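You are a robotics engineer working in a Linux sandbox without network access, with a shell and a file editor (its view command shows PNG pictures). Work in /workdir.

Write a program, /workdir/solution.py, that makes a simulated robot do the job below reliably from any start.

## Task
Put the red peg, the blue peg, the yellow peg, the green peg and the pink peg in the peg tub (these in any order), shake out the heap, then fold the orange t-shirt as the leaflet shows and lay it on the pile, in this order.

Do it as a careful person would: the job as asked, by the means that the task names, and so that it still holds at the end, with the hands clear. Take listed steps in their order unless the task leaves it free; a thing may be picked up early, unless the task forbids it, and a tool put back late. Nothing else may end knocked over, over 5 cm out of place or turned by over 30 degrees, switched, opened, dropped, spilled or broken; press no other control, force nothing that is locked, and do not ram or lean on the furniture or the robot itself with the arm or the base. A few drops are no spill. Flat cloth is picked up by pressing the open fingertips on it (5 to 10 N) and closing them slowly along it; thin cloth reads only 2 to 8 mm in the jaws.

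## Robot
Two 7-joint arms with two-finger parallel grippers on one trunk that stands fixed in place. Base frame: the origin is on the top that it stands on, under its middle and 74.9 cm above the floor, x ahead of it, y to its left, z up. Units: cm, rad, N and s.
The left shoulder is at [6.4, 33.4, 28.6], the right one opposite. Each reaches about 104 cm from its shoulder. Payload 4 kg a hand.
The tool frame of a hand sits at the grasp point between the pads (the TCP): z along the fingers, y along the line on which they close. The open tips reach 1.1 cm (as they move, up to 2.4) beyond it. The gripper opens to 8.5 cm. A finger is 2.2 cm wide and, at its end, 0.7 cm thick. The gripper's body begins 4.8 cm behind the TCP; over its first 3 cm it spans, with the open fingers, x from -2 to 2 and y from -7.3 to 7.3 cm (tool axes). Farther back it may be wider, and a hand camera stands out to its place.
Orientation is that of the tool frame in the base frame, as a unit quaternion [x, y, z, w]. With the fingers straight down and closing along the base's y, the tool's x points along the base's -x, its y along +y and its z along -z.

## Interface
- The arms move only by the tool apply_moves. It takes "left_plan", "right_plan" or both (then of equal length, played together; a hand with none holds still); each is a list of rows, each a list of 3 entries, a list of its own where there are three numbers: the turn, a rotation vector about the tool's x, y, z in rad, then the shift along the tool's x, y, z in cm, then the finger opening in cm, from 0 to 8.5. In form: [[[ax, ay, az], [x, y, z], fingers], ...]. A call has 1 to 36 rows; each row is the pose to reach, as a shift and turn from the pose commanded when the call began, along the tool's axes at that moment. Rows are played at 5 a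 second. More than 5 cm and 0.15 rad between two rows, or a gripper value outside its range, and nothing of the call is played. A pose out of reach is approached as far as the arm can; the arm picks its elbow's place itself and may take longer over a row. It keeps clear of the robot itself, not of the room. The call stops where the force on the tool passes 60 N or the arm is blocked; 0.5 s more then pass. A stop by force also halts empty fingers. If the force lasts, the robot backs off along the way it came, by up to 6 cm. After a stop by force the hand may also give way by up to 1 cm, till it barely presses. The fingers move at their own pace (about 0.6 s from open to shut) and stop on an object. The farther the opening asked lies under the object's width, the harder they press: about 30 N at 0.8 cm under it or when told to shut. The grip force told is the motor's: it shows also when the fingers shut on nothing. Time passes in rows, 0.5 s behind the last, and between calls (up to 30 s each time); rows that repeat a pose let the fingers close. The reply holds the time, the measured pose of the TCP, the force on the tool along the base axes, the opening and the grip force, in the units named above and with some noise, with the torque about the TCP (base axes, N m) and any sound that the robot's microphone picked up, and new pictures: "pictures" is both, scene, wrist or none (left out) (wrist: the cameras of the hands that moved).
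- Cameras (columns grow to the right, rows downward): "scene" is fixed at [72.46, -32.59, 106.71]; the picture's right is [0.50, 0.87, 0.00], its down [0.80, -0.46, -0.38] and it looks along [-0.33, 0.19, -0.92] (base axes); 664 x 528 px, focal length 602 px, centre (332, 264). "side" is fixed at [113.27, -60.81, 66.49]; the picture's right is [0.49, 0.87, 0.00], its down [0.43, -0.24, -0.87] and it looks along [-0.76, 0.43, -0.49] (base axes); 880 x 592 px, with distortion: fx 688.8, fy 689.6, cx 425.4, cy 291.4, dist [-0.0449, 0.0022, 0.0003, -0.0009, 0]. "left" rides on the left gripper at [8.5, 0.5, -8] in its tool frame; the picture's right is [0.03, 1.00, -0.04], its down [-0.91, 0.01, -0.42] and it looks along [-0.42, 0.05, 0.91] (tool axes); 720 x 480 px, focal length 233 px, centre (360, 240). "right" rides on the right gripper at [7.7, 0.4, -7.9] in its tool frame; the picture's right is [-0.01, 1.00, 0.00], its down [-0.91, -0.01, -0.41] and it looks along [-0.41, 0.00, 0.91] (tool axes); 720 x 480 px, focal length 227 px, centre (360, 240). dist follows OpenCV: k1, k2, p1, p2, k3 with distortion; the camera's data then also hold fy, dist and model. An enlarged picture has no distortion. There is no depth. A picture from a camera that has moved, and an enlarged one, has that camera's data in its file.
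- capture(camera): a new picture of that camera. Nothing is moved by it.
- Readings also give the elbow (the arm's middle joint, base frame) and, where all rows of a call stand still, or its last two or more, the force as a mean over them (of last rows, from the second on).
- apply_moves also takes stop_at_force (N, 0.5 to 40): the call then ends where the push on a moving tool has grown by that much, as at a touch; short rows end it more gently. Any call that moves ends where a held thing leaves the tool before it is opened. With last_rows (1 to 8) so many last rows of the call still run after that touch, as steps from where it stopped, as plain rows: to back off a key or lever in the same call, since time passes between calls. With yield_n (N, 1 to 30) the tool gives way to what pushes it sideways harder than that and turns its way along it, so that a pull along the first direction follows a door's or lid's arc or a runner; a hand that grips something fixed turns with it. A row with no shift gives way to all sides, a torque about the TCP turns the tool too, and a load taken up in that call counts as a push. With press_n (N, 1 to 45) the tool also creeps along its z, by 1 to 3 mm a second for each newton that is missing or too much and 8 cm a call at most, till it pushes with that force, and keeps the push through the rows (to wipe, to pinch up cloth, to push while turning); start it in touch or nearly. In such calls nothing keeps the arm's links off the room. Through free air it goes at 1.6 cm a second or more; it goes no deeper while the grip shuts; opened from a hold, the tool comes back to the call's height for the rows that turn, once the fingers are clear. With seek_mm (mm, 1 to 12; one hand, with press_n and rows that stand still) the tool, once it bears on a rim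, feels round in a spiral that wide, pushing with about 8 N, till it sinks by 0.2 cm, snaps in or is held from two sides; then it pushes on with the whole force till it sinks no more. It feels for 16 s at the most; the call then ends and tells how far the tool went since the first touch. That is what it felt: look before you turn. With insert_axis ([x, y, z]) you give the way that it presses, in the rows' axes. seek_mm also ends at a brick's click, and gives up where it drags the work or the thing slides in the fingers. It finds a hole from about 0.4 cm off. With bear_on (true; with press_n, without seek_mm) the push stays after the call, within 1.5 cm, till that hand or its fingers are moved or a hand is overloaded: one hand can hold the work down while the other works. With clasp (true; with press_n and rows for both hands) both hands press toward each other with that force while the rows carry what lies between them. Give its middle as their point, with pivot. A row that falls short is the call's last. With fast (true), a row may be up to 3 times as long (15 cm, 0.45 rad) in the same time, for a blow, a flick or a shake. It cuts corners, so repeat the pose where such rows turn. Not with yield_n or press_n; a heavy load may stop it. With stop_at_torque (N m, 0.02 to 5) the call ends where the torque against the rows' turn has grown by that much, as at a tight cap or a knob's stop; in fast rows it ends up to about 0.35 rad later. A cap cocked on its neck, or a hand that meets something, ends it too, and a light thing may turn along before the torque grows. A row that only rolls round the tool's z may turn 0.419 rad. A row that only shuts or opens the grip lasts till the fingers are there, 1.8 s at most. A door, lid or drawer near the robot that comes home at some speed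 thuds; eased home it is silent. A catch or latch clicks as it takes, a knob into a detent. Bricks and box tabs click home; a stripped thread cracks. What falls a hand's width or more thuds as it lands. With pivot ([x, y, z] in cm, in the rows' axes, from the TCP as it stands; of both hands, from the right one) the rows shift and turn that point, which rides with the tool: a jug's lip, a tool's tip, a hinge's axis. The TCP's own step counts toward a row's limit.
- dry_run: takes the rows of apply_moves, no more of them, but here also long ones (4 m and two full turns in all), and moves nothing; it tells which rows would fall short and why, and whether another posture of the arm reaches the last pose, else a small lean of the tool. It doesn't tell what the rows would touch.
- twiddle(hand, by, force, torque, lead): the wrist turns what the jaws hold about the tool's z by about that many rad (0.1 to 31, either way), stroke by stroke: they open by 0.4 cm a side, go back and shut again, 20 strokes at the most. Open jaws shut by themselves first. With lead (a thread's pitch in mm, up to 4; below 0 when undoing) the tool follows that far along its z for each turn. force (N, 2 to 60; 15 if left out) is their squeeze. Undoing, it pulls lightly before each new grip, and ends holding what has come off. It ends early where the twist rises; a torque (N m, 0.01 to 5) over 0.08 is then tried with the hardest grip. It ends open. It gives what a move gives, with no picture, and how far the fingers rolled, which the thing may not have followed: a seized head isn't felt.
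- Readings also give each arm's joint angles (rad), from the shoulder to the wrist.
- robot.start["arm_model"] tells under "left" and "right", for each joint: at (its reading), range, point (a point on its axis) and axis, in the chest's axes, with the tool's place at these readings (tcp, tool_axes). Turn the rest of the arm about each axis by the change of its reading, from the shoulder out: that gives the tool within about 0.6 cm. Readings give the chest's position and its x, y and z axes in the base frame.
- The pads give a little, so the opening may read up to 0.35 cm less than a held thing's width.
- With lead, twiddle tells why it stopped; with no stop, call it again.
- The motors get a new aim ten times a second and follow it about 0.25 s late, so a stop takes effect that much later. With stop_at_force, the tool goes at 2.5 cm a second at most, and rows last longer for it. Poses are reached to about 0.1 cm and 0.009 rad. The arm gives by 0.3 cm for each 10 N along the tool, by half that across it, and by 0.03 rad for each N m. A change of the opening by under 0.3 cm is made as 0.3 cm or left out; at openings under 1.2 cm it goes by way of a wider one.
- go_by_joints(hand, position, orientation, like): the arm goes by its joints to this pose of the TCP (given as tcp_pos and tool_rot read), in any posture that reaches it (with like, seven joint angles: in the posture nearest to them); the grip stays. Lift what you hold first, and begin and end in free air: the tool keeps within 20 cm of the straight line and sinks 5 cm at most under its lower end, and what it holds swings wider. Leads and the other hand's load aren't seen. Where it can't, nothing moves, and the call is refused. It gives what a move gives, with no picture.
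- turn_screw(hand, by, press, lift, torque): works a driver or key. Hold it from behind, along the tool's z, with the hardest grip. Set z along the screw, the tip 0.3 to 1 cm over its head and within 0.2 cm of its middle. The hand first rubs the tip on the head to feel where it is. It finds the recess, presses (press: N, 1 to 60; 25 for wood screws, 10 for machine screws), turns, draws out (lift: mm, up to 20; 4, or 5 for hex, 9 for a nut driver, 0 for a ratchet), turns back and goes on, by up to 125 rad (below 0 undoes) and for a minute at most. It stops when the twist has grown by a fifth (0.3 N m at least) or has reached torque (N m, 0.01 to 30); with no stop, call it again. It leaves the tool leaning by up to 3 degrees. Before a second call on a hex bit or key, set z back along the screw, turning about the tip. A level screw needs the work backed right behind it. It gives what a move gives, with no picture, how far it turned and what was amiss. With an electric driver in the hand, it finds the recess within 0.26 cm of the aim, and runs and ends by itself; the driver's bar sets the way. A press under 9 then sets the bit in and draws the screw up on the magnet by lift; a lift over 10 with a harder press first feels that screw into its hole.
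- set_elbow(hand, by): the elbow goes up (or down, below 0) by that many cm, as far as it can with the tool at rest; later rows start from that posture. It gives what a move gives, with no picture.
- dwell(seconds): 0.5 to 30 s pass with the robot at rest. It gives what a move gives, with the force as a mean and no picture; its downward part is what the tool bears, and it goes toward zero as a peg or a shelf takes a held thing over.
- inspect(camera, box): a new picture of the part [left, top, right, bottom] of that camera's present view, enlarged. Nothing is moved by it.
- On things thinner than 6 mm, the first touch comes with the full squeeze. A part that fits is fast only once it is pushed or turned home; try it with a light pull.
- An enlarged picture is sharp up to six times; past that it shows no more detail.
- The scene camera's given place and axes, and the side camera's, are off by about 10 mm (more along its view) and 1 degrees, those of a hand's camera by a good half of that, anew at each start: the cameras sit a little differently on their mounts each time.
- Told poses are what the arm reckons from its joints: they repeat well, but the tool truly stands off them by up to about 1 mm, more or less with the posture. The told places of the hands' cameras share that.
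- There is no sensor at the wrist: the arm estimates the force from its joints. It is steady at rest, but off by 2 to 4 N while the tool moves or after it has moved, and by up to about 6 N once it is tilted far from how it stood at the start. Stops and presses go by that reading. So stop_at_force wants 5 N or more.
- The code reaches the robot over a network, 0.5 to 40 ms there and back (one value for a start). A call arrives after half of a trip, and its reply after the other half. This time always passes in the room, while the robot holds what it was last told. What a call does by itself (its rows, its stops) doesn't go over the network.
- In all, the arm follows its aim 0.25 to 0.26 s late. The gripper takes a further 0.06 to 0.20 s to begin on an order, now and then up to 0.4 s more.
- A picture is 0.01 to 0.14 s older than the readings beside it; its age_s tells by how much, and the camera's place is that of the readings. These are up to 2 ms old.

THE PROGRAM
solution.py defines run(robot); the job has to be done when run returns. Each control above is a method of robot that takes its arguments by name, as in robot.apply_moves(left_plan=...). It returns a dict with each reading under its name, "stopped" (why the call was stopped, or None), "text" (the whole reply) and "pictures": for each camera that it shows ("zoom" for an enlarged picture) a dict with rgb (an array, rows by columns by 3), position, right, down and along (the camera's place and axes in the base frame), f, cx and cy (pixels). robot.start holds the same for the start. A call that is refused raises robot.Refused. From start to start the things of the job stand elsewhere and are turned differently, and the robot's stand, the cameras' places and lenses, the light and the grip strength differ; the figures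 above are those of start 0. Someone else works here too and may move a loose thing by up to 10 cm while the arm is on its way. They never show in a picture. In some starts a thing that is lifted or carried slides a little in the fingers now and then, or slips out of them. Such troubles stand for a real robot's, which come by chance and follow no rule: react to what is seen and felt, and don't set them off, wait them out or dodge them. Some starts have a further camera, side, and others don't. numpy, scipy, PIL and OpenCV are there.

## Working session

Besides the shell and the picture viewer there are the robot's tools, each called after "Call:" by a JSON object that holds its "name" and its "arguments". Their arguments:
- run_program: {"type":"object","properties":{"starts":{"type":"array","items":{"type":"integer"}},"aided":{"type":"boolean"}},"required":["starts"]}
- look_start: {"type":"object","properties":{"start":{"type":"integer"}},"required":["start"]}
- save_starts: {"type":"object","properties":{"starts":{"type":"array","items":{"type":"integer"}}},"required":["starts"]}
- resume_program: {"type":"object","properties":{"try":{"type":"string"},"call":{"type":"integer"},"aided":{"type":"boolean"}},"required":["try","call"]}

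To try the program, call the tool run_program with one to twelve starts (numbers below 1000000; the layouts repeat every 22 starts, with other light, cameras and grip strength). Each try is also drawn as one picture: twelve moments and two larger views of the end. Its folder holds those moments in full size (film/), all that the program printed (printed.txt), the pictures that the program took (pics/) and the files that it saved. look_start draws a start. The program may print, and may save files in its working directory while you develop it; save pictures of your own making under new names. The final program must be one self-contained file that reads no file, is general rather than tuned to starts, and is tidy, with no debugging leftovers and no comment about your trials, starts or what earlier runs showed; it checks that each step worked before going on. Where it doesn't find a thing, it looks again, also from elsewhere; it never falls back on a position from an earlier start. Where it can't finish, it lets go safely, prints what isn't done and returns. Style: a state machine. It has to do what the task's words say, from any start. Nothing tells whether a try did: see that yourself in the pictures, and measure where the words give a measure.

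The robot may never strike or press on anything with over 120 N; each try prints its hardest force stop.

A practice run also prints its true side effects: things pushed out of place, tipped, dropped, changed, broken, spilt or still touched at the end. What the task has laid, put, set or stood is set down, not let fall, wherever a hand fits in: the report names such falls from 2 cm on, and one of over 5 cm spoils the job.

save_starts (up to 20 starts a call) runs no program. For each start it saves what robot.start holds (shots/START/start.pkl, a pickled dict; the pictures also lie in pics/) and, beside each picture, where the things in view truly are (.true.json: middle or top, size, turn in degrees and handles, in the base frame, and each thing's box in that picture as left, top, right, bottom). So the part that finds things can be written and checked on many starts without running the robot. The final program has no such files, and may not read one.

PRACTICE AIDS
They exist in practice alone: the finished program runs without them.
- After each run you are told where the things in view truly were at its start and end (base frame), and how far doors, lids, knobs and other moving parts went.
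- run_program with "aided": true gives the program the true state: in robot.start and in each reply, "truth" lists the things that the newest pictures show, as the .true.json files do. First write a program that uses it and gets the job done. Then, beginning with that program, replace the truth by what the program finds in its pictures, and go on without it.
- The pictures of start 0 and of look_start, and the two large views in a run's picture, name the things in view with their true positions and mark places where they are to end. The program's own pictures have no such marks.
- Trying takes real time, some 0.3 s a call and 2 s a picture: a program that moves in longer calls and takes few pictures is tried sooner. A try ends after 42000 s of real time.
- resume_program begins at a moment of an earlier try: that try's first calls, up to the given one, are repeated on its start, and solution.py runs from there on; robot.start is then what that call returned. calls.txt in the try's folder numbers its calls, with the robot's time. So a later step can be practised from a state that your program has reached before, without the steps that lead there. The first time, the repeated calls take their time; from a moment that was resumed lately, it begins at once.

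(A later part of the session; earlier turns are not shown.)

```bash
cd /workdir && cat dev/e20.py && cat dev/src/40_cloth.py
```

```text
def _trial(self):
    room = self.room
    st = self.study_pile
    while st.__name__ != "make_room": st = st()
    for want in (-60, -90, -75):
        try:
            self.see_pile()
            stands, cost = self.pile.stands([room.heap + 9.5 * along(a / 2) for a in range(13)])
            turn = np.degrees(stands.angle - room.pile.angle)
            cost = cost + 0.15 * np.abs(stands.origin[:, 1] + 3) + 0.3 * np.abs(turn - want) + 0.2 * over(22.0, norm(stands.origin - room.pile.origin))
            c, goal = min(((c + 1.5 * self.pile.plan(g)[0], g) for c, g in stands.few(cost, 4)), key=lambda x: x[0])
            print("GOAL", round(c, 1), _r(goal.origin), round(math.degrees(goal.angle)))
            self.pile.slide(goal)
        except Trouble as e:
            print("TROUBLE", e); self.clear_hands()
        for _ in range(3):
            try:
                self.see_pile()
                print("SEAT", _r(self.pile.board.origin), round(math.degrees(self.pile.board.angle)))
                if self.pile.is_home(): break
                self.pile.slide_home()
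            except Trouble as e:
                print("TROUBLE", e); self.clear_hands()
    self.clear_hands()
Job.choose_peg = _trial
# ---------------------------------------------------------------- handling cloth

def uncrossed(angle):
    """The direction from the right hand to the left one, counted so that the arms don't cross on the way to another."""
    return math.pi / 2 + wrap(angle - math.pi / 2)


@dataclass
class Fold:
    """A spot of the cloth, where and how high it is to be let go, and how far the open fingers then stroke on."""
    spot: Spot
    target: np.ndarray
    height: float
    stroke: float


class Cloth:
    """Pinches, lifts, shakes and lays cloth."""

    def __init__(self, arms, room):
        self.arms, self.room = arms, room

    def holds(self, hand, least=0.0):
        return self.arms.grip[hand] == 0 and self.arms.opening(hand) > max(least, 0.08)

    def check_held(self, hands):
        if not all(map(self.holds, hands)):
            raise Trouble("the cloth left the fingers")

    def finger_levels(self, spot):
        """What each open finger would come down on at a spot; where it has no room, that counts as endlessly high."""
        room = self.room
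        corners = np.array([[spot.at + side * reach * spot.inward + edge * across(spot.inward) for edge in (-1.3, 1.3)
                             for reach in (spot.opening / 2, spot.opening / 2 + 1)] for side in (1, -1)])
        free = room.grid.at(room.top, corners) & (norm(corners[..., None, :] - POSTS).min(-1) > 6.0)
        for frame, size in ((room.tub, TUB), (room.leaflet, LEAFLET)):
            free &= (np.abs(frame.local(corners)) > np.add(size, 2) / 2).any(-1)
        return np.where(free, room.surface(corners), np.inf).max(1)

    def level_spot(self, spot, toward=None):
        """The spot, moved inward or toward a point as far as is needed for both fingers to stand on one level."""
        for shift in np.arange(0, 4.6, 0.5):
            moved = replace(spot, at=spot.at + shift * (spot.inward if toward is None else unit(toward - spot.at)))
            first, second = self.finger_levels(moved)
            if first == second < np.inf:
                any_way = (self.finger_levels(replace(moved, inward=across(spot.inward))) == first).all()
                return moved if any_way else replace(moved, slack=min(spot.slack, deg(15)))
        return spot

    def over_spot(self, spot, height):
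        level = np.nan_to_num(self.finger_levels(spot), posinf=self.room.surface(spot.at)).max()
        return Way(xyz(spot.at, level + spot.thickness + height), spot.opening, float(angle_of(spot.inward)), spot.slack,
                   scoop=spot.scoop * spot.inward)

    def pinch(self, spots, then, clearance=12.0):
        """Press the open fingertips on each spot and close them along the cloth."""
        arms = self.arms
        if any(np.isinf(self.finger_levels(spot)).any() for spot in spots.values()):
            raise Trouble("the fingers have no room there")
        presses = {hand: self.over_spot(spot, 0.15) for hand, spot in spots.items()}
        arms.travel({hand: self.over_spot(spot, 5.0) for hand, spot in spots.items()}, clearance,
                    {hand: [presses[hand]] + then[hand] for hand in spots})
        arms.go({hand: [way] for hand, way in presses.items()}, then, pace=(1.8, 0.1), hold=1)
        pressed = {hand: np.r_[spots[hand].at, max(way.at[2], arms.tip(hand)[2] - 0.3), arms.pose(hand)[3:]]
                   for hand, way in presses.items()}
        for attempt in range(3):
            shut = {}
            for hand, pose in pressed.items():
                jaws = across(along(pose[3]))
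                slide = 0.3 * pose[6] * (jaws @ spots[hand].inward) * jaws
                shut[hand] = [pose + [*slide, -0.3 - 0.25 * over(pose[4:6] @ along(pose[3])), 0, 0, 0, -pose[6]]]
            arms.play(shut)
            pressed = {hand: pose + [*(0.7 * spots[hand].inward), -0.25 * (arms.force(hand)[2] < 12), 0, 0, 0, 0.5]
                       for hand, pose in pressed.items() if not self.holds(hand, spots[hand].least * (attempt < 2))}
            if not pressed:
                return
            if attempt < 2:
                arms.play({hand: [pose + [0, 0, 2, 0, 0, 0, 0]] * 3 + [pose] * 2 for hand, pose in pressed.items()})
        raise Trouble("the fingers closed on nothing")

    def let_go(self, hands, opening=4.0, strokes=None):
        """Open the fingers, stroke on with them to turn the pinched edge over if `strokes` tells so, and lift them."""
        arms = self.arms
        arms.nudge({hand: 0.1 * UP for hand in hands}, grip=opening)
        ends = {hand: Way(arms.tip(hand) + xyz(strokes[hand] if strokes else (0, 0), 0.0), opening, arms.pose(hand)[3] + math.pi / 2,
                          tilt=deg(63), cant=deg(56), lean=arms.pose(hand)[4:6]) for hand in hands}
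        if strokes:
            arms.go({hand: [end] for hand, end in ends.items()}, pace=(1.6, 0.1))
        arms.go({hand: [replace(end, at=end.at + 7 * UP, slack=deg(15))] for hand, end in ends.items()})

    def swing(self, fold):
        """The ways of a pinched edge as it is folded over; the last one is the end of the stroke."""
        spot, target, room = fold.spot, fold.target, self.room
        start, level, landing = spot.bite, room.surface(spot.at), room.surface(target) + fold.height
        t = np.array([0.17, 0.35, 0.55, 0.78, 1.0])
        share = 0.3 * (1 - np.cos(math.pi * t)) + 0.4 * t
        arc = xyz(start + share[:, None] * (target - start),
                  level + share * (landing - level) + (0.36 * norm(target - start) + 0.5) * np.sin(math.pi * t))
        return [Way(point, 0.0, float(angle_of(spot.inward)), min(spot.slack + deg(15), deg(90)), deg(56), deg(48), rigid=2.0)
                for point in (*arc, xyz(target + self.free_stroke(target, spot.inward, fold.stroke), landing))]

    def free_stroke(self, start, direction, most):
        """As much of a stroke as keeps the fingers off the things on the table."""
        lengths = np.arange(0, most + 0.1, 0.5)
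        free = self.room.grid.at(self.room.clear, start[:2] + (lengths[:, None] + 2.0) * direction) > 2.0
        return lengths[np.logical_and.accumulate(free)].max(initial=0.0) * direction

    def folders(self, folds):
        """The cost of making these folds at once, and which hand is to make which."""
        choices = []
        for hands in itertools.permutations(HANDS, len(folds)):
            ways = {hand: [self.over_spot(fold.spot, 0.0), *self.swing(fold)[2::3]] for hand, fold in zip(hands, folds)}
            choices.append((self.arms.cost(ways), dict(zip(hands, folds))))
        return min(choices, key=lambda choice: choice[0])

    def fold(self, folds):
        ways = {hand: self.swing(fold) for hand, fold in folds.items()}
        self.pinch({hand: fold.spot for hand, fold in folds.items()}, ways)
        self.lay(ways, 3.5, (3.2, 0.13))

    def lay(self, ways, opening, pace=STEADY):
        """Carry the cloth through all ways but the last, let go of it and stroke on to the last."""
        self.arms.go({hand: path[:-1] for hand, path in ways.items()}, {hand: path[-1:] for hand, path in ways.items()}, pace=pace)
        self.check_held(ways)
        self.let_go(ways, opening, {hand: path[-1].at - path[-2].at for hand, path in ways.items()})

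    def line(self):
        """The middle of the two hands, the direction from the right to the left one, and their distance."""
        left, right = (self.arms.tip(hand) for hand in HANDS)
        return (left + right) / 2, float(angle_of(left - right)), float(norm(left - right))

    @staticmethod
    def abreast(start, *stops):
        """Both hands' ways through stops given like `line`, with the arms never crossing."""
        stops = [np.r_[middle, uncrossed(angle), span] for middle, angle, span in (start, *stops)]
        ways = {hand: [] for hand in HANDS}
        for a, b in zip(stops, stops[1:]):
            count = max(1, math.ceil(norm(b[:3] - a[:3]) / 22), math.ceil(abs(b[3] - a[3]) / deg(25)))
            for stop, hand in itertools.product(np.linspace(a, b, count + 1)[1:], HANDS):
                ways[hand].append(Way(stop[:3] + SIDE[hand] * xyz(along(stop[3]) * stop[4] / 2, 0.0), turn=(b[3] - a[3]) / count))
        return ways

    def stretch(self, widest):
        """Draw the hands apart till the cloth is taut."""
        middle, angle, span = self.line()
        if widest > span + 1:
            self.arms.go(self.abreast(self.line(), (middle, angle, widest)), pace=(1.2, 0.1), stop_at_force=6)
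        self.check_held(HANDS)
        return self.line()[2] - 1.2

    def shake(self, hands, direction, size, times):
        beat = size * np.array([[*direction, -1.0], [*direction, -1.0], [0, 0, 0], [0, 0, 0]])
        self.arms.nudge({hand: np.tile(beat, (times, 1)) for hand in hands}, pace=(14.0, 0.44))
        self.check_held(hands)


STAND_OFF, CLASP = 2.8, 14


@dataclass
class Tray:
    """A board with a load, which is slid over the table between the flat sides of the shut fingers."""
    arms: Arms
    name: str                   # the names of its own frame and of its load's in the room
    load: str
    size: tuple
    load_size: tuple
    top: float
    board: Frame = field(default_factory=lambda: Frame(np.zeros(2), 0.0))       # in its own frame
    home: Frame = None
    came_from: Frame = None

    @property
    def frame(self):
        return getattr(self.arms.room, self.name)

    def things(self, frame):
        """Its own frame and its load's if it stood in that frame, or nowhere if that is None."""
        return {self.load: frame and frame.placed(self.frame.seen(getattr(self.arms.room, self.load))), self.name: frame}

    def stands_at(self, frame):
        for name, thing in self.things(frame).items():
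            setattr(self.arms.room, name, thing)
        self.arms.room.update()

    def holds(self):
        """The pairs of points, in its own frame, at which the left and the right hand could clasp the board."""
        for axis, side, offset in itertools.product((0, 1), (1, -1), (-1, 0, 1)):
            out, beside = np.eye(2)[axis], np.eye(2)[1 - axis]
            reach = offset * min(self.size[1 - axis] / 2 - 3.5, 9.5)
            yield self.board.world(reach * beside + np.outer([side, -side], out) * (self.size[axis] / 2 + 1.0))

    def on_the_way(self, shift, turn, share):
        """Where the board is, and its angle, after a share of a slide, which bows away from the robot."""
        bow = np.minimum(np.abs(shift), (7.0, 0.0)) / 2 * math.sin(math.pi * share)
        return self.frame.origin + share * shift + bow, self.frame.angle + share * turn

    def stands(self, avoid=()):
        """Places round the board's, and the cost of sliding it to each without meeting certain points."""
        x, y, turn = (a.ravel() for a in np.mgrid[-42:43:3, -42:43:3, -90:91:15])
        start = Places(self.frame.origin, self.frame.angle)
        halfway, stands = (Places(*self.on_the_way(np.c_[x, y], np.radians(turn), share)) for share in (0.5, 1))
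        outline, room = Frame(np.zeros(2), 0.0).corners(np.add(self.size, 4)), self.arms.room
        cost = 0.4 * np.min([sum(pair_strain(p.at(left + out * (left - right)), p.at(right + out * (right - left)))
                                 for p in (start, stands) for out in (0, 0.45)) for left, right in self.holds()], 0)
        with room.as_if(**self.things(None)):
            cost += 2 * sum(places.crowding(room, outline, (4.0, 4.0)) for places in (stands, halfway))
        cost += 0.3 * over(2.5, np.min([room.grid.at(room.inland, stands.at(corner)) for corner in outline], 0))
        cost += 3 * over(8.0, room.grid.at(room.inland, stands.at(self.frame.local(getattr(room, self.load).origin))))
        cost += 10 * over(18.0, stands.origin[:, 0])
        cost += 100 * (np.minimum(stands.gap(self.size, avoid), halfway.gap(self.size, avoid)) < 2.5)
        return stands, np.where(np.hypot(x, y) + np.abs(turn) > 0, cost + 1.0 + 0.03 * np.hypot(x, y) + 0.025 * np.abs(turn), 0)

    def ways(self, hold, frames, gap=0.0, height=0.05):
        out, turns = unit(hold[0] - hold[1]), np.diff([frame.angle for frame in (frames[0], *frames)])
        return {hand: [Way(xyz(frame.world(point + SIDE[hand] * gap * out), self.arms.room.table + height), 0.0,
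                           frame.angle + angle_of(out) + math.pi / 2, deg(15), deg(6), deg(56), turn=turn, lean=np.zeros(2),
                           beside=(self.things(frame)[self.load], self.load_size, self.top), rigid=2.0 * (gap < STAND_OFF))
                       for frame, turn in zip(frames, turns)] for hand, point in zip(HANDS, hold)}

    def above(self, hold, frame):
        return {hand: replace(path[0], tilt=deg(42)) for hand, path in self.ways(hold, [frame], STAND_OFF, 10.5).items()}

    def plan(self, goal):
        """The cost of sliding the board to a goal, the best hold for it and the frames on the way."""
        start, costs = self.frame, []
        shift, turn = goal.origin - start.origin, wrap(goal.angle - start.angle)
        frames = [Frame(*self.on_the_way(shift, turn, share))
                  for share in np.linspace(0, 1, 2 + int(max(abs(turn) / deg(12), norm(shift) / 7)))]
        likely = sorted(self.holds(), key=lambda hold: sum(pair_strain(*xyz(f.world(hold), 0.0)) for f in (start, goal)))
        with self.arms.room.as_if(**self.things(None)):
            for hold in likely[:4]:
                first, slide, last = self.above(hold, start), self.ways(hold, frames, 1.5), self.above(hold, frames[-1])
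                costs.append(self.arms.plan({hand: [first[hand], *slide[hand], last[hand]] for hand in HANDS}, False)[1])
        return min(costs), likely[np.argmin(costs)], frames

    def slide(self, goal):
        arms = self.arms
        _, hold, frames = self.plan(goal)
        self.home, self.came_from = self.home or self.frame, self.frame
        beside, onward = self.ways(hold, frames[:1], STAND_OFF), self.ways(hold, frames, 0.5)
        with arms.room.as_if(**self.things(None)):
            arms.travel(self.above(hold, self.frame), 16.0, {hand: beside[hand] + onward[hand] for hand in HANDS})
            arms.go(beside, onward, pace=GENTLE)
            poses = arms.plan(onward)[0]
            arms.play({hand: path[:1] for hand, path in poses.items()}, (1.2, 0.1))
            arms.play({hand: path[:1] for hand, path in poses.items()}, hold=4, clasp=True, press_n=CLASP)
            clasped = self.feel(hold, self.frame.angle)
            for k, frame in enumerate(frames[1:], 1):
                clasped = clasped and self.push(hold, frame, {hand: path[k] for hand, path in poses.items()})
            outward = unit(np.subtract(*self.frame.world(hold)))
            arms.nudge({hand: xyz(2.3 * SIDE[hand] * outward, 0.6) for hand in HANDS}, pace=GENTLE)
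            beside = self.ways(hold, [self.frame], STAND_OFF, 0.6)
            arms.go({hand: [*beside[hand], way] for hand, way in self.above(hold, self.frame).items()})
        if not clasped:
            raise Trouble("the hands did not hold the board")

    def push(self, hold, frame, poses):
        """Slide the clasped board a short way, with the fingertips just on the table; returns whether they are still on it."""
        arms, ends = self.arms, {}
        turned = unit(np.subtract(*frame.world(hold))) - unit(np.subtract(*self.frame.world(hold)))
        for hand, pose in poses.items():
            tip = arms.tip(hand)
            sink = max(np.clip(0.03 * (7 - arms.force(hand)[2]), -0.4, 0.2), min(1.5 * (tip[2] - pose[2] - 0.15), 0.5))
            give = 0.35 * SIDE[hand] * turned @ along(azimuth(hand, tip))       # an arm that is pushed outward rises
            end = np.r_[frame.world(self.frame.local(tip[:2])), tip[2] - sink - give, pose[3:]]
            ends[hand] = [arms.pose(hand) - [0, 0, sink, 0, 0, 0, 0], end]
        try:
            arms.play(ends, (1.4, 0.06), hold=1, clasp=True, press_n=CLASP)
            for hand in HANDS:
                arms.raise_elbow(hand)
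        finally:
            clasped = self.feel(hold, frame.angle)
        return clasped

    def feel(self, hold, angle):
        """Note where the board stands between the hands, turned to about that angle; returns whether they are on it."""
        left, right = ((tcp + 2.0 * axes[:, 2])[:2] for tcp, axes in map(self.arms.tool, HANDS))
        angle += wrap(angle_of(left - right) - angle_of(hold[0] - hold[1]) - angle)
        self.stands_at(Frame(Frame((left + right) / 2, angle).world(-hold.mean(0)), angle))
        return abs(norm(left - right) - norm(hold[0] - hold[1])) < 1.8

    def home_stand(self):
        """Where the board and a load that has shifted on it are as near to their first places as both can be."""
        return self.home.placed(Frame(-self.board.origin / 2, -self.board.angle / 2))

    def slide_home(self):
        """Slide the board back to where it stood, or only turn it if it has more than one hold's turn to go."""
        turn = self.frame.seen(self.home_stand()).angle
        self.slide(self.home_stand() if abs(turn) < deg(100) else replace(self.frame, angle=self.frame.angle + turn / 2))

    def is_home(self):
        return not self.home or self.frame.near(self.home_stand(), 2.5, deg(10))
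```

```bash
cd /workdir && cat dev/src/00_head.py dev/src/10_arms.py
```

```text
"""Put the pegs in their tub, shake out the orange t-shirt, fold it and lay it on the pile.

Lengths are in cm and angles in rad, in the robot's base frame. Job, at the end of the
file, is the state machine; Arms plans and plays its moves; Room and Shirt hold what the
pictures show.
"""
import itertools
import math
from contextlib import contextmanager
from dataclasses import dataclass, field, replace
from functools import partial

import cv2
import numpy as np
from scipy import ndimage
from scipy.optimize import least_squares
from scipy.spatial import cKDTree
from scipy.spatial.transform import Rotation

HANDS = ("left", "right")
SIDE = {"left": 1, "right": -1}
OTHER = {"left": "right", "right": "left"}
UP = np.array([0.0, 0.0, 1.0])
deg = math.radians


class Trouble(Exception):
    """A step did not go as planned."""


def norm(v):
    return np.linalg.norm(v, axis=-1)


def unit(v):
    v = np.asarray(v, float)
    return v / np.maximum(norm(v), 1e-9)[..., None]


def along(angle):
    return np.stack([np.cos(angle), np.sin(angle)], -1)


def angle_of(v):
    v = np.asarray(v, float)
    return np.arctan2(v[..., 1], v[..., 0])


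def across(v):
    """The level direction a quarter turn to the left of v."""
    v = np.asarray(v, float)
    return np.stack([-v[..., 1], v[..., 0]], -1)


def wrap(angle, period=2 * math.pi):
    return (angle + period / 2) % period - period / 2


def over(value, limit=0.0):
    return np.maximum(value - limit, 0.0)


def xyz(xy, z):
    xy = np.asarray(xy, float)[..., :2]
    return np.concatenate([xy, np.broadcast_to(z, xy.shape[:-1])[..., None]], -1)


@dataclass
class Frame:
    """A place on the table with a direction; local points are (ahead, to the left)."""
    origin: np.ndarray
    angle: float

    @property
    def ahead(self):
        return along(self.angle)

    @property
    def left(self):
        return across(self.ahead)

    def world(self, local):
        return self.origin + np.asarray(local, float) @ np.array([self.ahead, self.left])

    def local(self, world):
        return (np.asarray(world, float) - self.origin) @ np.array([self.ahead, self.left]).T

    def seen(self, other):
        """Another frame in local terms."""
        return Frame(self.local(other.origin), wrap(other.angle - self.angle))

    def placed(self, local):
        """The frame that a local one stands for."""
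        return Frame(self.world(local.origin), self.angle + local.angle)

    def near(self, other, distance=1.5, turn=deg(5)):
        return norm(self.origin - other.origin) < distance and abs(wrap(self.angle - other.angle)) < turn

    def corners(self, size):
        return self.world(np.array([[1, 1], [1, -1], [-1, -1], [-1, 1]]) * np.asarray(size) / 2)


# ---------------------------------------------------------------- the arms

SHOULDER = {hand: np.array([6.0, 33.0 * SIDE[hand], 28.6]) for hand in HANDS}
REST = {hand: np.array([42.0, 44.0 * SIDE[hand], 36.0]) for hand in HANDS}
UPPER_ARM, FOREARM, WRIST_TO_TCP = 42.1, 31.4, 31.0
UNDOABLE = 30.0

# The longest step and turn of a row; the last of these needs fast rows.
GENTLE, STEADY, BRISK = (2.5, 0.12), (4.2, 0.13), (9.0, 0.3)

# How far each ball of the hand and of the arm may stand off its place, as the arm picks its elbow's place itself.
SWAY = np.array([0, 0, 0, 0.5, 1.0] + [0] * 8 + [1.5, 2.5, 3.2, 3.5, 3.2, 2.5, 1.5])


def hand_balls(grip):
    """Balls (x, y, z, radius) that enclose the hand, in its tool frame; the first five lie on its axis."""
    finger, knuckle = grip / 2 + 0.4, 3.0 + grip / 4
    return np.array([(0, 0, -3, 1.5), (0, 0, -11, 4.5), (0, 0, -17, 4.2), (0, 0, -24, 4.5), (0, 0, -31, 5.2),
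                     (0, finger, -1, 1.0), (0, -finger, -1, 1.0), (0, knuckle, -5.5, 2.3), (0, -knuckle, -5.5, 2.3),
                     (8.5, 0, -8.5, 2.6), (-3.9, 0, -11, 2.3), (6, 2.3, -17.5, 3), (6, -2.3, -17.5, 3)], float)


def tip_offset(axes, grip):
    """From the TCP to the point between the fingertips that is level with their lowest edge."""
    beyond = np.sqrt(5.715 ** 2 - (np.asarray(grip) / 2 - 0.55) ** 2) - 3.27
    lower = np.abs(axes[..., 2, 1]) * (0.6 + np.asarray(grip) / 2)
    return axes[..., 2] * beyond[..., None] - axes[..., 0] * np.clip(5 * axes[..., 2:, 0], -1, 1) - lower[..., None] * UP


def tool_axes(heading, lean):
    """The camera's side faces `heading`; then the fingertips swing out from straight down by `lean`."""
    turn = Rotation.from_rotvec(xyz(-across(lean), 0.0)) * Rotation.from_rotvec(np.asarray(heading)[..., None] * UP)
    return turn.as_matrix() * [1, -1, -1]


def tool_of(poses):
    """The TCP and tool axes of poses, which are (fingertip x, y, z, heading, lean x, lean y, grip)."""
    axes = tool_axes(poses[..., 3], poses[..., 4:6])
    return poses[..., :3] - tip_offset(axes, poses[..., 6]), axes


def azimuth(hand, point):
    return angle_of(np.asarray(point)[..., :2] - SHOULDER[hand][:2])


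def raised_elbow(hand, wrist):
    """The centre of the circle that the elbow can swing round, and the elbow at its highest."""
    span = np.clip(norm(wrist - SHOULDER[hand]), 12.0, UPPER_ARM + FOREARM - 0.05)[..., None]
    line = unit(wrist - SHOULDER[hand])
    foot = (UPPER_ARM ** 2 - FOREARM ** 2 + span ** 2) / (2 * span)
    centre = SHOULDER[hand] + foot * line
    return centre, centre + np.sqrt(UPPER_ARM ** 2 - foot ** 2) * unit(UP - line * line[..., 2:])


def strain(hand, points):
    """A quick measure of how awkward places are for a hand's fingertips."""
    radius = norm(points[..., :2] - SHOULDER[hand][:2])
    upright, leaning = (np.sqrt(over(72.0 ** 2 - (points[..., 2] + 33.4 * math.cos(lean) - 28.6) ** 2))
                        + 33.4 * math.sin(lean) for lean in (deg(10), deg(60)))
    far = 2.0 * (over(radius, upright) / (leaning - upright)) ** 2 + 3.0 * over(radius, leaning - 1)
    near = (over(28.0, radius) / 8) ** 3 + (over(17.0, norm(points[..., :2])) / 4) ** 2
    return far + near + over(15.0, norm(points[..., :2] - SHOULDER[OTHER[hand]][:2]))


def pair_strain(left, right):
    """The same for both hands, with the cost of arms that come close or cross."""
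    gaps = []
    for hand, own, other in (("left", left, right), ("right", right, left)):
        arm, offset = own[..., :2] - SHOULDER[hand][:2], other[..., :2] - SHOULDER[hand][:2]
        beside = -SIDE[hand] * (across(unit(arm)) * offset).sum(-1)
        gaps.append(np.where((unit(arm) * offset).sum(-1) < norm(arm), beside, norm(offset - arm)))
    return strain("left", left) + strain("right", right) + (over(11.0, np.minimum(*gaps)) / 7) ** 2


@dataclass
class Way:
    """A point of a path for the fingertips; the planner picks how the hand is turned there."""
    at: np.ndarray
    grip: float = 0.0
    jaws: float = None          # if given, the jaws close level, along this direction
    slack: float = 0.0          # or up to this far off it
    tilt: float = deg(50)       # and the hand tilts about that line by no more than this
    cant: float = 0.0           # how far the jaws may be out of level
    pitch: float = 0.0          # the tilt about the jaws' line from which `tilt` counts
    scoop: np.ndarray = 0.0     # the lean from which `cant` counts
    lean: np.ndarray = None     # if given, the lean that would be best
    beside: tuple = None        # if given, the frame, size and height of a thing that stands close by
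    turn: float = 0.0           # how far what is held has turned since the last point
    rigid: float = 0.0          # how much it matters that the hand neither twists nor pitches against what it holds
    sees: np.ndarray = None     # if given, `at` is a place for the camera, which has to see these points


class Stances:
    """Poses of a hand, with the room they need and their cost; with `most`, only so many of the cheapest."""

    def __init__(self, hand, poses, cost, room, most=None):
        tcp, axes = tool_of(poses)
        shoulder, wrist = SHOULDER[hand], tcp - WRIST_TO_TCP * axes[..., 2]
        elbow = raised_elbow(hand, wrist)[1]
        on_hand = hand_balls(poses[:, 6].max())
        on_arm = [wrist + f * (elbow - wrist) for f in (0.25, 0.5, 0.75, 1.0)]
        sunk = raised_elbow(hand, wrist + unit(wrist - shoulder))[1]
        on_arm += [sunk + f * (shoulder - sunk) for f in (0.2, 0.4, 0.6)]
        balls = np.concatenate([tcp[:, None] + on_hand[:, :3] @ axes.transpose(0, 2, 1), np.stack(on_arm, 1)], 1)
        self.radii = np.array([*on_hand[:, 3], 4.6, 4.6, 4.8, 6.0, 5.0, 5.0, 5.0])
        cost = cost + self._joint_cost(shoulder, elbow, wrist, axes) + 0.5 * norm(poses[:, 4:6])
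        keep = cost < cost.min() + (25 if most else np.inf)
        cost, poses, balls = cost[keep], poses[keep], balls[keep]
        bulky = self.radii > 2
        columns = np.min([np.hypot(norm(balls[:, :13, :2] - s[:2]), over(balls[:, :13, 2], 33.0)) - 2.5 * (s is not shoulder)
                          for s in SHOULDER.values()], 0) - np.where(balls[:, :13, 2] > 20, 6.0, 4.6)
        spare = room.distance(balls) - self.radii
        cost += 3.0 * over(1.5, spare)[:, bulky].sum(1) + 0.3 * over(4.0, spare[:, bulky].min(1))
        cost += 1.2 * over(5.5, spare[:, 13:].min(1))
        cost += 6.0 * over(self.radii + 0.5, balls[..., 2] - room.table)[:, bulky].sum(1)
        cost += 3.0 * over(self.radii[:13] + 1.5, columns).sum(1)
        keep = np.argsort(cost)[:most] if most else slice(None)
        self.poses, self.cost, self.balls = poses[keep], cost[keep], balls[keep]

    @staticmethod
    def _joint_cost(shoulder, elbow, wrist, axes):
        span, forearm = norm(wrist - shoulder), unit(wrist - elbow)
        outward = unit(xyz(wrist - shoulder, 0.0))
        pitch = np.arcsin((unit(elbow - shoulder) * outward).sum(-1))
        hinge = np.cross(forearm, axes[..., 2])
        bend = np.arccos(np.clip((forearm * axes[..., 2]).sum(-1), -1, 1))
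        droop = np.arcsin(np.clip((hinge * np.cross(UP, outward)).sum(-1), -1, 1))
        roll = np.arccos(np.clip(-(unit(hinge) * axes[..., 1]).sum(-1), -1, 1))
        return (12 * over(span, 72.0) + 0.05 * over(span, 62.0) + 12 * over(26.0, span) + 1.5 * over(deg(10), pitch)
                + 40 * over(bend, deg(110)) + 12 * over(deg(18), droop) + 20 * over(roll, deg(145)) + 0.04 * roll ** 2)

    def gaps_to(self, other, choice, slim):
        """The gaps to one pose of the other arm; a slim arm has nothing standing off its axis."""
        use = np.r_[0:5, 13:20] if slim else np.arange(20)
        balls, radii = other.balls[choice, use], (other.radii + SWAY)[use]
        flat = self.balls.reshape(-1, 3)
        apart = np.sqrt(over((flat ** 2).sum(1)[:, None] + (balls ** 2).sum(1) - 2 * flat @ balls.T))
        return ((apart - radii).min(1).reshape(len(self.poses), -1) - self.radii - SWAY).min(1)

    def gaps(self, other):
        """The gaps to the other arm, pose by pose."""
        apart = norm(self.balls[:, :, None] - other.balls[:, None])
        return (apart - (self.radii + SWAY)[:, None] - other.radii - SWAY).min((1, 2))


class Arms:
    """Plans and plays the moves of both arms."""

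    def __init__(self, robot, room):
        self.robot, self.room, self.now = robot, room, robot.start
        self.grip = {hand: min(8.5, self.opening(hand)) for hand in HANDS}
        self.meetings = 0
        self.pressing = {}      # the commanded axes of hands that give under a press
        self.mount = {}
        for hand in HANDS:
            picture = robot.start["pictures"].get(hand) or robot.capture(camera=hand)["pictures"][hand]
            tcp, axes = self.tool(hand)
            self.mount[hand] = ((picture["position"] - tcp) @ axes,
                                np.array([picture["right"], picture["down"], picture["along"]]) @ axes,
                                np.array([picture["cx"], picture["cy"]]) / picture["f"])

    def tool(self, hand):
        return np.array(self.now[hand + "_tcp_pos"]), Rotation.from_quat(self.now[hand + "_tool_rot"]).as_matrix()

    def pose(self, hand):
        tcp, axes = self.tool(hand)
        tip = tcp + tip_offset(axes, self.grip[hand])
        lean = unit(axes[:2, 2]) * math.acos(min(1.0, -axes[2, 2]))
        upright = Rotation.from_rotvec(xyz(across(lean), 0.0)).apply(axes[:, 0])
        heading = azimuth(hand, tip) + wrap(angle_of(upright) - azimuth(hand, tip))
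        return np.array([*tip, heading, *lean, self.grip[hand]])

    def tip(self, hand):
        return self.pose(hand)[:3]

    def opening(self, hand):
        return float(self.now[hand + "_opening"])

    def force(self, hand):
        return np.array(self.now[hand + "_wrist_force"])

    def call(self, control, **arguments):
        try:
            reply = getattr(self.robot, control)(**arguments)
        except self.robot.Refused as refusal:
            raise Trouble(f"{control} was refused: {refusal}") from refusal
        if "left_tcp_pos" in reply:
            self.now, self.pressing = reply, {}
        return reply

    # ---- planning

    def nearness(self, gap):
        """The cost of a gap between the arms; it grows each time that they have been in each other's way."""
        return 6.0 * over(1.2, gap) + (0.25 + 0.5 * min(self.meetings, 3)) * over(4.5, gap)

    def stances(self, hand, way):
        facing = azimuth(hand, way.at)
        if way.jaws is None:
            turn, out, side = (np.radians(a).ravel() for a in np.meshgrid(
                np.arange(-150, 151, 15), (-45, -30, -15, 0, 12, 24, 36, 48, 60, 70), (-32, -14, 0, 14, 32)))
            heading = round(facing / deg(15)) * deg(15) + turn
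            lean, cost = out[:, None] * along(facing) + side[:, None] * across(along(facing)), 0 * turn
        else:
            off, flip, out, side = (a.ravel() for a in np.meshgrid(
                np.linspace(-way.slack, way.slack, 1 + 2 * math.ceil(way.slack / deg(15) - 0.01)), (-1, 0, 1),
                np.linspace(-way.tilt, way.tilt, 1 + 2 * math.ceil(way.tilt / deg(7))),
                np.linspace(-way.cant, way.cant, 1 + 2 * math.ceil(way.cant / deg(8)))))
            heading = facing + wrap(way.jaws + math.pi / 2 + off - facing, math.pi) + flip * math.pi
            lean = (way.pitch + out[:, None]) * along(heading) + side[:, None] * across(along(heading)) + way.scoop
            cost = 4 * off ** 2 + 99 * (np.abs(heading - facing) > deg(165))
            cost += out ** 2 + 20 * side ** 2 if way.lean is None else 0
        if way.lean is not None:
            cost += 2.5 * norm(lean - way.lean) ** 2
        if way.beside:
            (frame, size, top), axes, balls = way.beside, tool_axes(heading, lean), hand_balls(way.grip)
            points = way.at + balls[:, :3] @ axes.transpose(0, 2, 1) - tip_offset(axes, way.grip)[:, None]
            outside = xyz(np.abs(frame.local(points[..., :2])) - np.divide(size, 2), points[..., 2] - way.at[2] - top)
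            cost += 4 * over(balls[:, 3], norm(over(outside))).sum(1) + 0.4 * over(norm(points[:, 4] - SHOULDER[hand]), 69.0)
        tips = np.tile(np.asarray(way.at, float), (len(heading), 1))
< truncated lines 323-326 >
...g), 0.0), heading, lean)
            cost += 0.1 * np.abs(shifts)
        keep = cost < cost.min() + 12
        poses = np.column_stack([tips, heading, lean, np.full(len(tips), way.grip)])
        return Stances(hand, poses[keep], cost[keep], self.room, 450)

    def _viewpoints(self, hand, way, cameras, heading, lean):
        """The fingertips' places for these places of the camera, and the cost of what it would miss."""
        offset, camera_axes, half_field = self.mount[hand]
        axes = tool_axes(heading, lean)
        rays = unit(way.sees - cameras[:, None]) @ axes
        seen = rays @ camera_axes.T
        outside = over(np.abs(np.arctan2(seen[..., :2], seen[..., 2:])), np.arctan(half_field) - 0.05).sum(-1)
        covered = over(np.arctan2(-rays[..., 0], rays[..., 2]), math.atan2(offset[0] - 1.8, 2.5 - offset[2]))
        return cameras - axes @ offset + tip_offset(axes, way.grip), 25 * (outside + covered).max(1)

    def plan(self, ways, from_here=True):
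        """The cheapest poses through each hand's ways, and the cost of the worst point and of the whole.

        For a way that is None, the hand stays as it stands now.
        """
        count = len(next(iter(ways.values())))
        stances, steps = {}, {}
        for hand in HANDS if from_here else ways:
            path = [None] * from_here + ways.get(hand, [None] * count)
            still = Stances(hand, self.pose(hand)[None], 0.0, self.room)
            still.cost[:] = 0
            known = {key: self.stances(hand, way) if way else still for key, way in {id(way): way for way in path}.items()}
            stances[hand] = [known[id(way)] for way in path]
            steps[hand] = [self._step_cost(a.poses, b.poses, *((way.turn, way.rigid) if a is not b and way else ()))
                           for a, b, way in zip(stances[hand], stances[hand][1:], path[1:])]
        extra = {hand: [0.0] * len(stances[hand]) for hand in stances}
        chosen = {hand: self._cheapest(stances[hand], steps[hand], extra[hand]) for hand in stances}
        for slim, hand in itertools.product((True, False), HANDS) if len(stances) == 2 else ():
            extra[hand] = [self.nearness(own.gaps_to(other, choice, slim)) for own, other, choice
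                           in zip(stances[hand], stances[OTHER[hand]], chosen[OTHER[hand]][0])]
            chosen[hand] = self._cheapest(stances[hand], steps[hand], extra[hand])
        worst = max((stance.cost + more)[choice] for hand in stances for stance, more, choice
                    in list(zip(stances[hand], extra[hand], chosen[hand][0]))[-count:])
        poses = {hand: np.array([s.poses[c] for s, c in zip(stances[hand], chosen[hand][0])])[-count:] for hand in ways}
        return poses, worst, sum(total for _, total in chosen.values())

    @staticmethod
    def _step_cost(before, after, turn=0.0, rigid=0.0):
        before, after = before.astype(np.float32), after.astype(np.float32)
        twist = np.abs(after[None, :, 3] - before[:, None, 3] - np.float32(turn))
        swing = np.hypot(after[None, :, 4] - before[:, None, 4], after[None, :, 5] - before[:, None, 5])
        stiff = 1.5 if max(before[0, 6], after[0, 6]) < 2 else 0.15
        short = 1 + 20 * math.exp(-norm(after[0, :3] - before[0, :3]) / 3)
        first, second = ((poses[:, 4:6] * along(poses[:, 3])).sum(1) for poses in (before, after))
        wrench = twist + np.abs(second - first[:, None])
        return short * (stiff * twist + 0.3 * swing) + 0.2 * twist ** 2 + 0.6 * swing ** 2 + rigid * wrench

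    @staticmethod
    def _cheapest(stances, steps, extra):
        total, back = stances[0].cost + extra[0], []
        for stance, step, more in zip(stances[1:], steps, extra[1:]):
            through = total[:, None].astype(np.float32) + step
            back.append(through.argmin(0))
            total = through.min(0) + stance.cost + more
        choices = [int(total.argmin())]
        for pointers in reversed(back):
            choices.insert(0, int(pointers[choices[0]]))
        return choices, float(total.min())

    def cost(self, ways):
        return self.plan(ways, from_here=False)[2]

    def route(self, ways, then):
        """Poses through the ways from which those in `then` can follow, the cost of the worst point, and the arms' least gap.

        More points are put in where the straight way between two poses is worse than either.
        """
        more = max(map(len, then.values()), default=0)
        for _ in range(3):
            count = len(next(iter(ways.values())))
            poses, worst, _ = self.plan({hand: path + then.get(hand, path[-1:] * more) for hand, path in ways.items()})
            paths = {hand: np.vstack([self.pose(hand), *poses.get(hand, [self.pose(hand)] * count)[:count]]) for hand in HANDS}
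            left, right = (Stances(hand, np.linspace(path[:-1], path[1:], 7).reshape(-1, 7), 0.0, self.room)
                           for hand, path in paths.items())
            gaps = left.gaps(right)
            cost = (np.maximum(left.cost, right.cost) + self.nearness(gaps)).reshape(7, count)
            excess = cost.max(0) - np.maximum(cost[0], cost[-1])
            if excess.max() < 2:
                break
            ways = {hand: list(path) for hand, path in ways.items()}
            for k, (hand, path) in itertools.product(np.flatnonzero(excess >= 2)[::-1], ways.items()):
                way = path[k] and replace(path[k], turn=path[k].turn / 2)
                path[k:k + 1] = [way and Way(paths[hand][k:k + 2, :3].mean(0), way.grip, turn=way.turn, rigid=way.rigid), way]
        return {hand: paths[hand][1:] for hand in ways}, max(worst, excess.max()), gaps.min()

    # ---- moving

    def play(self, poses, pace=STEADY, hold=0, **options):
        """Go through the poses; returns whether a touch that was asked for ended the move."""
        paths = {hand: [self.pose(hand)] for hand in poses}
        for goals in zip(*poses.values()):
            stretches = [(path[-1], goal) for path, goal in zip(paths.values(), goals)]
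            landing = pace[0] > 5 and any(goal[2] < min(start[2] - 1, self.room.table + 10) for start, goal in stretches)
            rows = next((n for n in range(1, 60) if all(self._within(hand, np.linspace(*stretch, n + 1), STEADY if landing else pace)
                                                        for hand, stretch in zip(paths, stretches))), 60)
            for path, stretch in zip(paths.values(), stretches):
                path.extend(np.linspace(*stretch, rows + 1)[1:])
        paths = {hand: np.array(path[1:] + path[-1:] * hold) for hand, path in paths.items()}
        if pace[0] > 5:
            options["fast"] = True
        done, setbacks = 0, 0
        while done < len(next(iter(paths.values()))):
            part = {hand: path[done:done + 36] for hand, path in paths.items()}
            gives = bool(self.pressing) or "press_n" in options
            reply = self.call("apply_moves", pictures="none", **options,
                              **{hand + "_plan": self._rows(hand, path) for hand, path in part.items()})
            self.grip.update({hand: float(path[-1, 6]) for hand, path in part.items()})
            slipped = "left the tool" in (reply["stopped"] or "")
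            if reply["stopped"] and not slipped:
                if "stop_at_force" in options:
                    return True
                raise Trouble(f"a move was stopped: {reply['stopped']}")
            if "fast" in options and not slipped and self._misses(part)[-1] > 0.6:
                self.call("dwell", seconds=0.5)
            misses = self._misses(part)
            if not slipped and (misses[-1] < 1.5 or gives):
                self.pressing = {hand: tool_of(path[-1])[1] for hand, path in part.items() if "press_n" in options}
                done += 36
                continue
            if slipped and any(self.opening(hand) < self.grip[hand] + 0.08 for hand in part if self.grip[hand] < 2):
                raise Trouble("what was held left the fingers")
            blocked = max(norm(self.force(hand)) for hand in part) > 12
            if blocked or setbacks > 2 or not (slipped or any([self.raise_elbow(hand) for hand in part])):
                self.meetings += "other arm" in reply["text"]
                raise Trouble("a move fell short")
            done, setbacks = done + int(misses.argmin()), setbacks + 1
        return False

    def _misses(self, paths):
        """How far the hands are from each row of their paths."""
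        return np.max([norm((path - self.pose(hand))[:, :6] * [1, 1, 1, 0, 5, 5]) for hand, path in paths.items()], 0)

    @staticmethod
    def _within(hand, path, pace):
        """Whether these rows keep to a pace, and ask no more of the shoulder and the elbow than they can follow."""
        tcp, axes = tool_of(path)
        turns = Rotation.from_matrix(axes[:-1].transpose(0, 2, 1) @ axes[1:]).magnitude()
        wrist = tcp - WRIST_TO_TCP * axes[..., 2]
        forearm = unit(wrist - raised_elbow(hand, wrist)[1])
        return (norm(np.diff(path[:, :3], axis=0)).max() <= pace[0] and norm(np.diff(tcp, axis=0)).max() <= pace[0] + 0.6
                and turns.max() <= pace[1] and norm(np.diff(forearm, axis=0)).max() <= max(0.16, pace[1] - 0.14)
                and np.abs(wrap(np.diff(azimuth(hand, wrist)))).max() <= 0.24)

    def _rows(self, hand, path):
        origin, start = self.tool(hand)
        start = self.pressing.get(hand, start)
        tcp, axes = tool_of(path)
        turns, shifts = Rotation.from_matrix(start.T @ axes).as_rotvec(), (tcp - origin) @ start
        return [[t.tolist(), s.tolist(), float(g)] for t, s, g in zip(turns, shifts, np.clip(path[:, 6], 0, 8.5))]

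    def nudge(self, shifts, grip=None, **options):
        """Shift hands from where they are, through one offset or several, without turning them."""
        poses = {}
        for hand, offsets in shifts.items():
            poses[hand] = self.pose(hand) + np.pad(np.atleast_2d(offsets).astype(float), ((0, 0), (0, 4)))
            poses[hand][:, 6] = self.grip[hand] if grip is None else grip
        return self.play(poses, **options)

    def go(self, ways, then=None, **options):
        """Go through the ways, in poses from which the ways in `then` can follow."""
        return self.follow(*self.route(ways, then or {})[:2], **options)

    def follow(self, poses, worst, **options):
        if worst > UNDOABLE:
            raise Trouble("the arms can't get there")
        return self.play(poses, **options)

    def travel(self, goals, clearance, then=None, detour=True):
        """Take the hands over everything to their goals: at once, in turn, or by way of their rests if they would meet.

        A hand without a goal goes to its rest.
        """
        rests = {hand: Way(REST[hand], max(self.grip[hand], 3.0)) for hand in HANDS if norm(self.tip(hand) - REST[hand]) > 2}
        detour, goals = detour and len(goals) == 2 and rests, {**rests, **goals}
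        if not goals:
            return
        count = 1 + math.ceil(max(norm((goal.at - self.tip(hand))[:2]) for hand, goal in goals.items()) / 16)
        arcs = {hand: self._arc(hand, goal, clearance, count) for hand, goal in goals.items()}
        poses, worst, gap = self.route(arcs, then or {})
        for first in HANDS if len(goals) == 2 and worst > 3 else ():
            ahead, behind = arcs[first], arcs[OTHER[first]]
            in_turn = self.route({first: ahead + ahead[-1:] * len(behind), OTHER[first]: [None] * len(ahead) + behind}, then or {})
            if in_turn[1] + self.nearness(in_turn[2]) < worst + self.nearness(gap) - 1.5:
                poses, worst, gap = in_turn
        if detour and (gap < 0.5 or worst > UNDOABLE):
            self.travel({}, 16.0)
            return self.travel(goals, clearance, then, False)
        self.follow(poses, worst, pace=BRISK)
        for hand in goals:
            self.raise_elbow(hand)
            wound = abs(self.now[hand + "_joint angles"][0] + SIDE[hand] * azimuth(hand, self.tip(hand))) > 1.7
            if wound and self.tip(hand)[2] > self.room.table + 8:
                self.unwind(hand, self.pose(hand)[:6])

    def _arc(self, hand, goal, clearance, count):
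        """Ways round the shoulder to a goal, each high enough for the stretches before and after it."""
        end = goal.at if goal.sees is None else self.stances(hand, goal).poses[0, :3]
        ends = [(azimuth(hand, p), max(20.0, norm(p[:2] - SHOULDER[hand][:2])), p[2]) for p in (self.tip(hand), end)]
        fine = np.linspace(*ends, 8 * count - 7)
        track = SHOULDER[hand][:2] + along(fine[:, 0]) * fine[:, 1:2]
        return [Way(xyz(track[k], max(fine[k, 2], self.room.highest(track[max(k - 8, 0):k + 9], 5.0) + 6.0,
                                      self.room.table + clearance)), goal.grip) for k in range(0, len(fine), 8)] + [goal]

    def rise(self, height):
        """Open both hands and take them up to at least that height, and toward the middle of their reach."""
        shifts = {}
        for hand in HANDS:
            tip = self.tip(hand)
            climb, radius = over(height, tip[2]), norm(tip[:2] - SHOULDER[hand][:2])
            back = xyz(along(azimuth(hand, tip)), 0.0) * np.clip(48 - radius, -0.8 * climb, 0.4 * climb)
            shifts[hand] = [min(climb, 5.0) * UP + 0.1 * back, climb * UP + back]
        self.nudge(shifts, grip=4.0)

    def part(self):
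        """Take each hand a little up and, where there is room, away from the other arm."""
        poses = {}
        for hand in HANDS:
            outward = SIDE[hand] * across(along(azimuth(hand, self.tip(hand))))
            choices = self.pose(hand) + [[*(step * outward), 3, 0, 0, 0, 0] for step in (6, 3, 0)]
            poses[hand] = Stances(hand, choices, np.arange(3.0), self.room, 1).poses
        self.play(poses)

    def swivel(self, hand):
        """How far the elbow has drifted from its highest place."""
        tcp, axes = self.tool(hand)
        return norm(raised_elbow(hand, tcp - WRIST_TO_TCP * axes[:, 2])[1] - self.now[hand + "_elbow"])

    def raise_elbow(self, hand):
        """Raise an elbow that has drifted, the sooner the nearer the arm is to things; returns whether it had."""
        upper_arm = np.linspace(self.now[hand + "_elbow"], SHOULDER[hand], 6)[:4]
        drifted = self.swivel(hand) > np.interp(self.room.distance(upper_arm).min(), (11.0, 16.0), (5.0, 8.5))
        if drifted:
            self.call("set_elbow", hand=hand, by=20)
        return drifted

    def unwind(self, hand, pose):
        """Go by the joints to a pose high over the table, elbow up and wrist unwound."""
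        tcp, axes = tool_of(np.array([*pose, self.grip[hand]]))
        self.call("go_by_joints", hand=hand, position=tcp.tolist(), orientation=Rotation.from_matrix(axes).as_quat().tolist(),
                  like=[float(-SIDE[hand] * azimuth(hand, tcp)), 0.4, 0.0, 1.5, 0.0, 1.2, 0.0])
```

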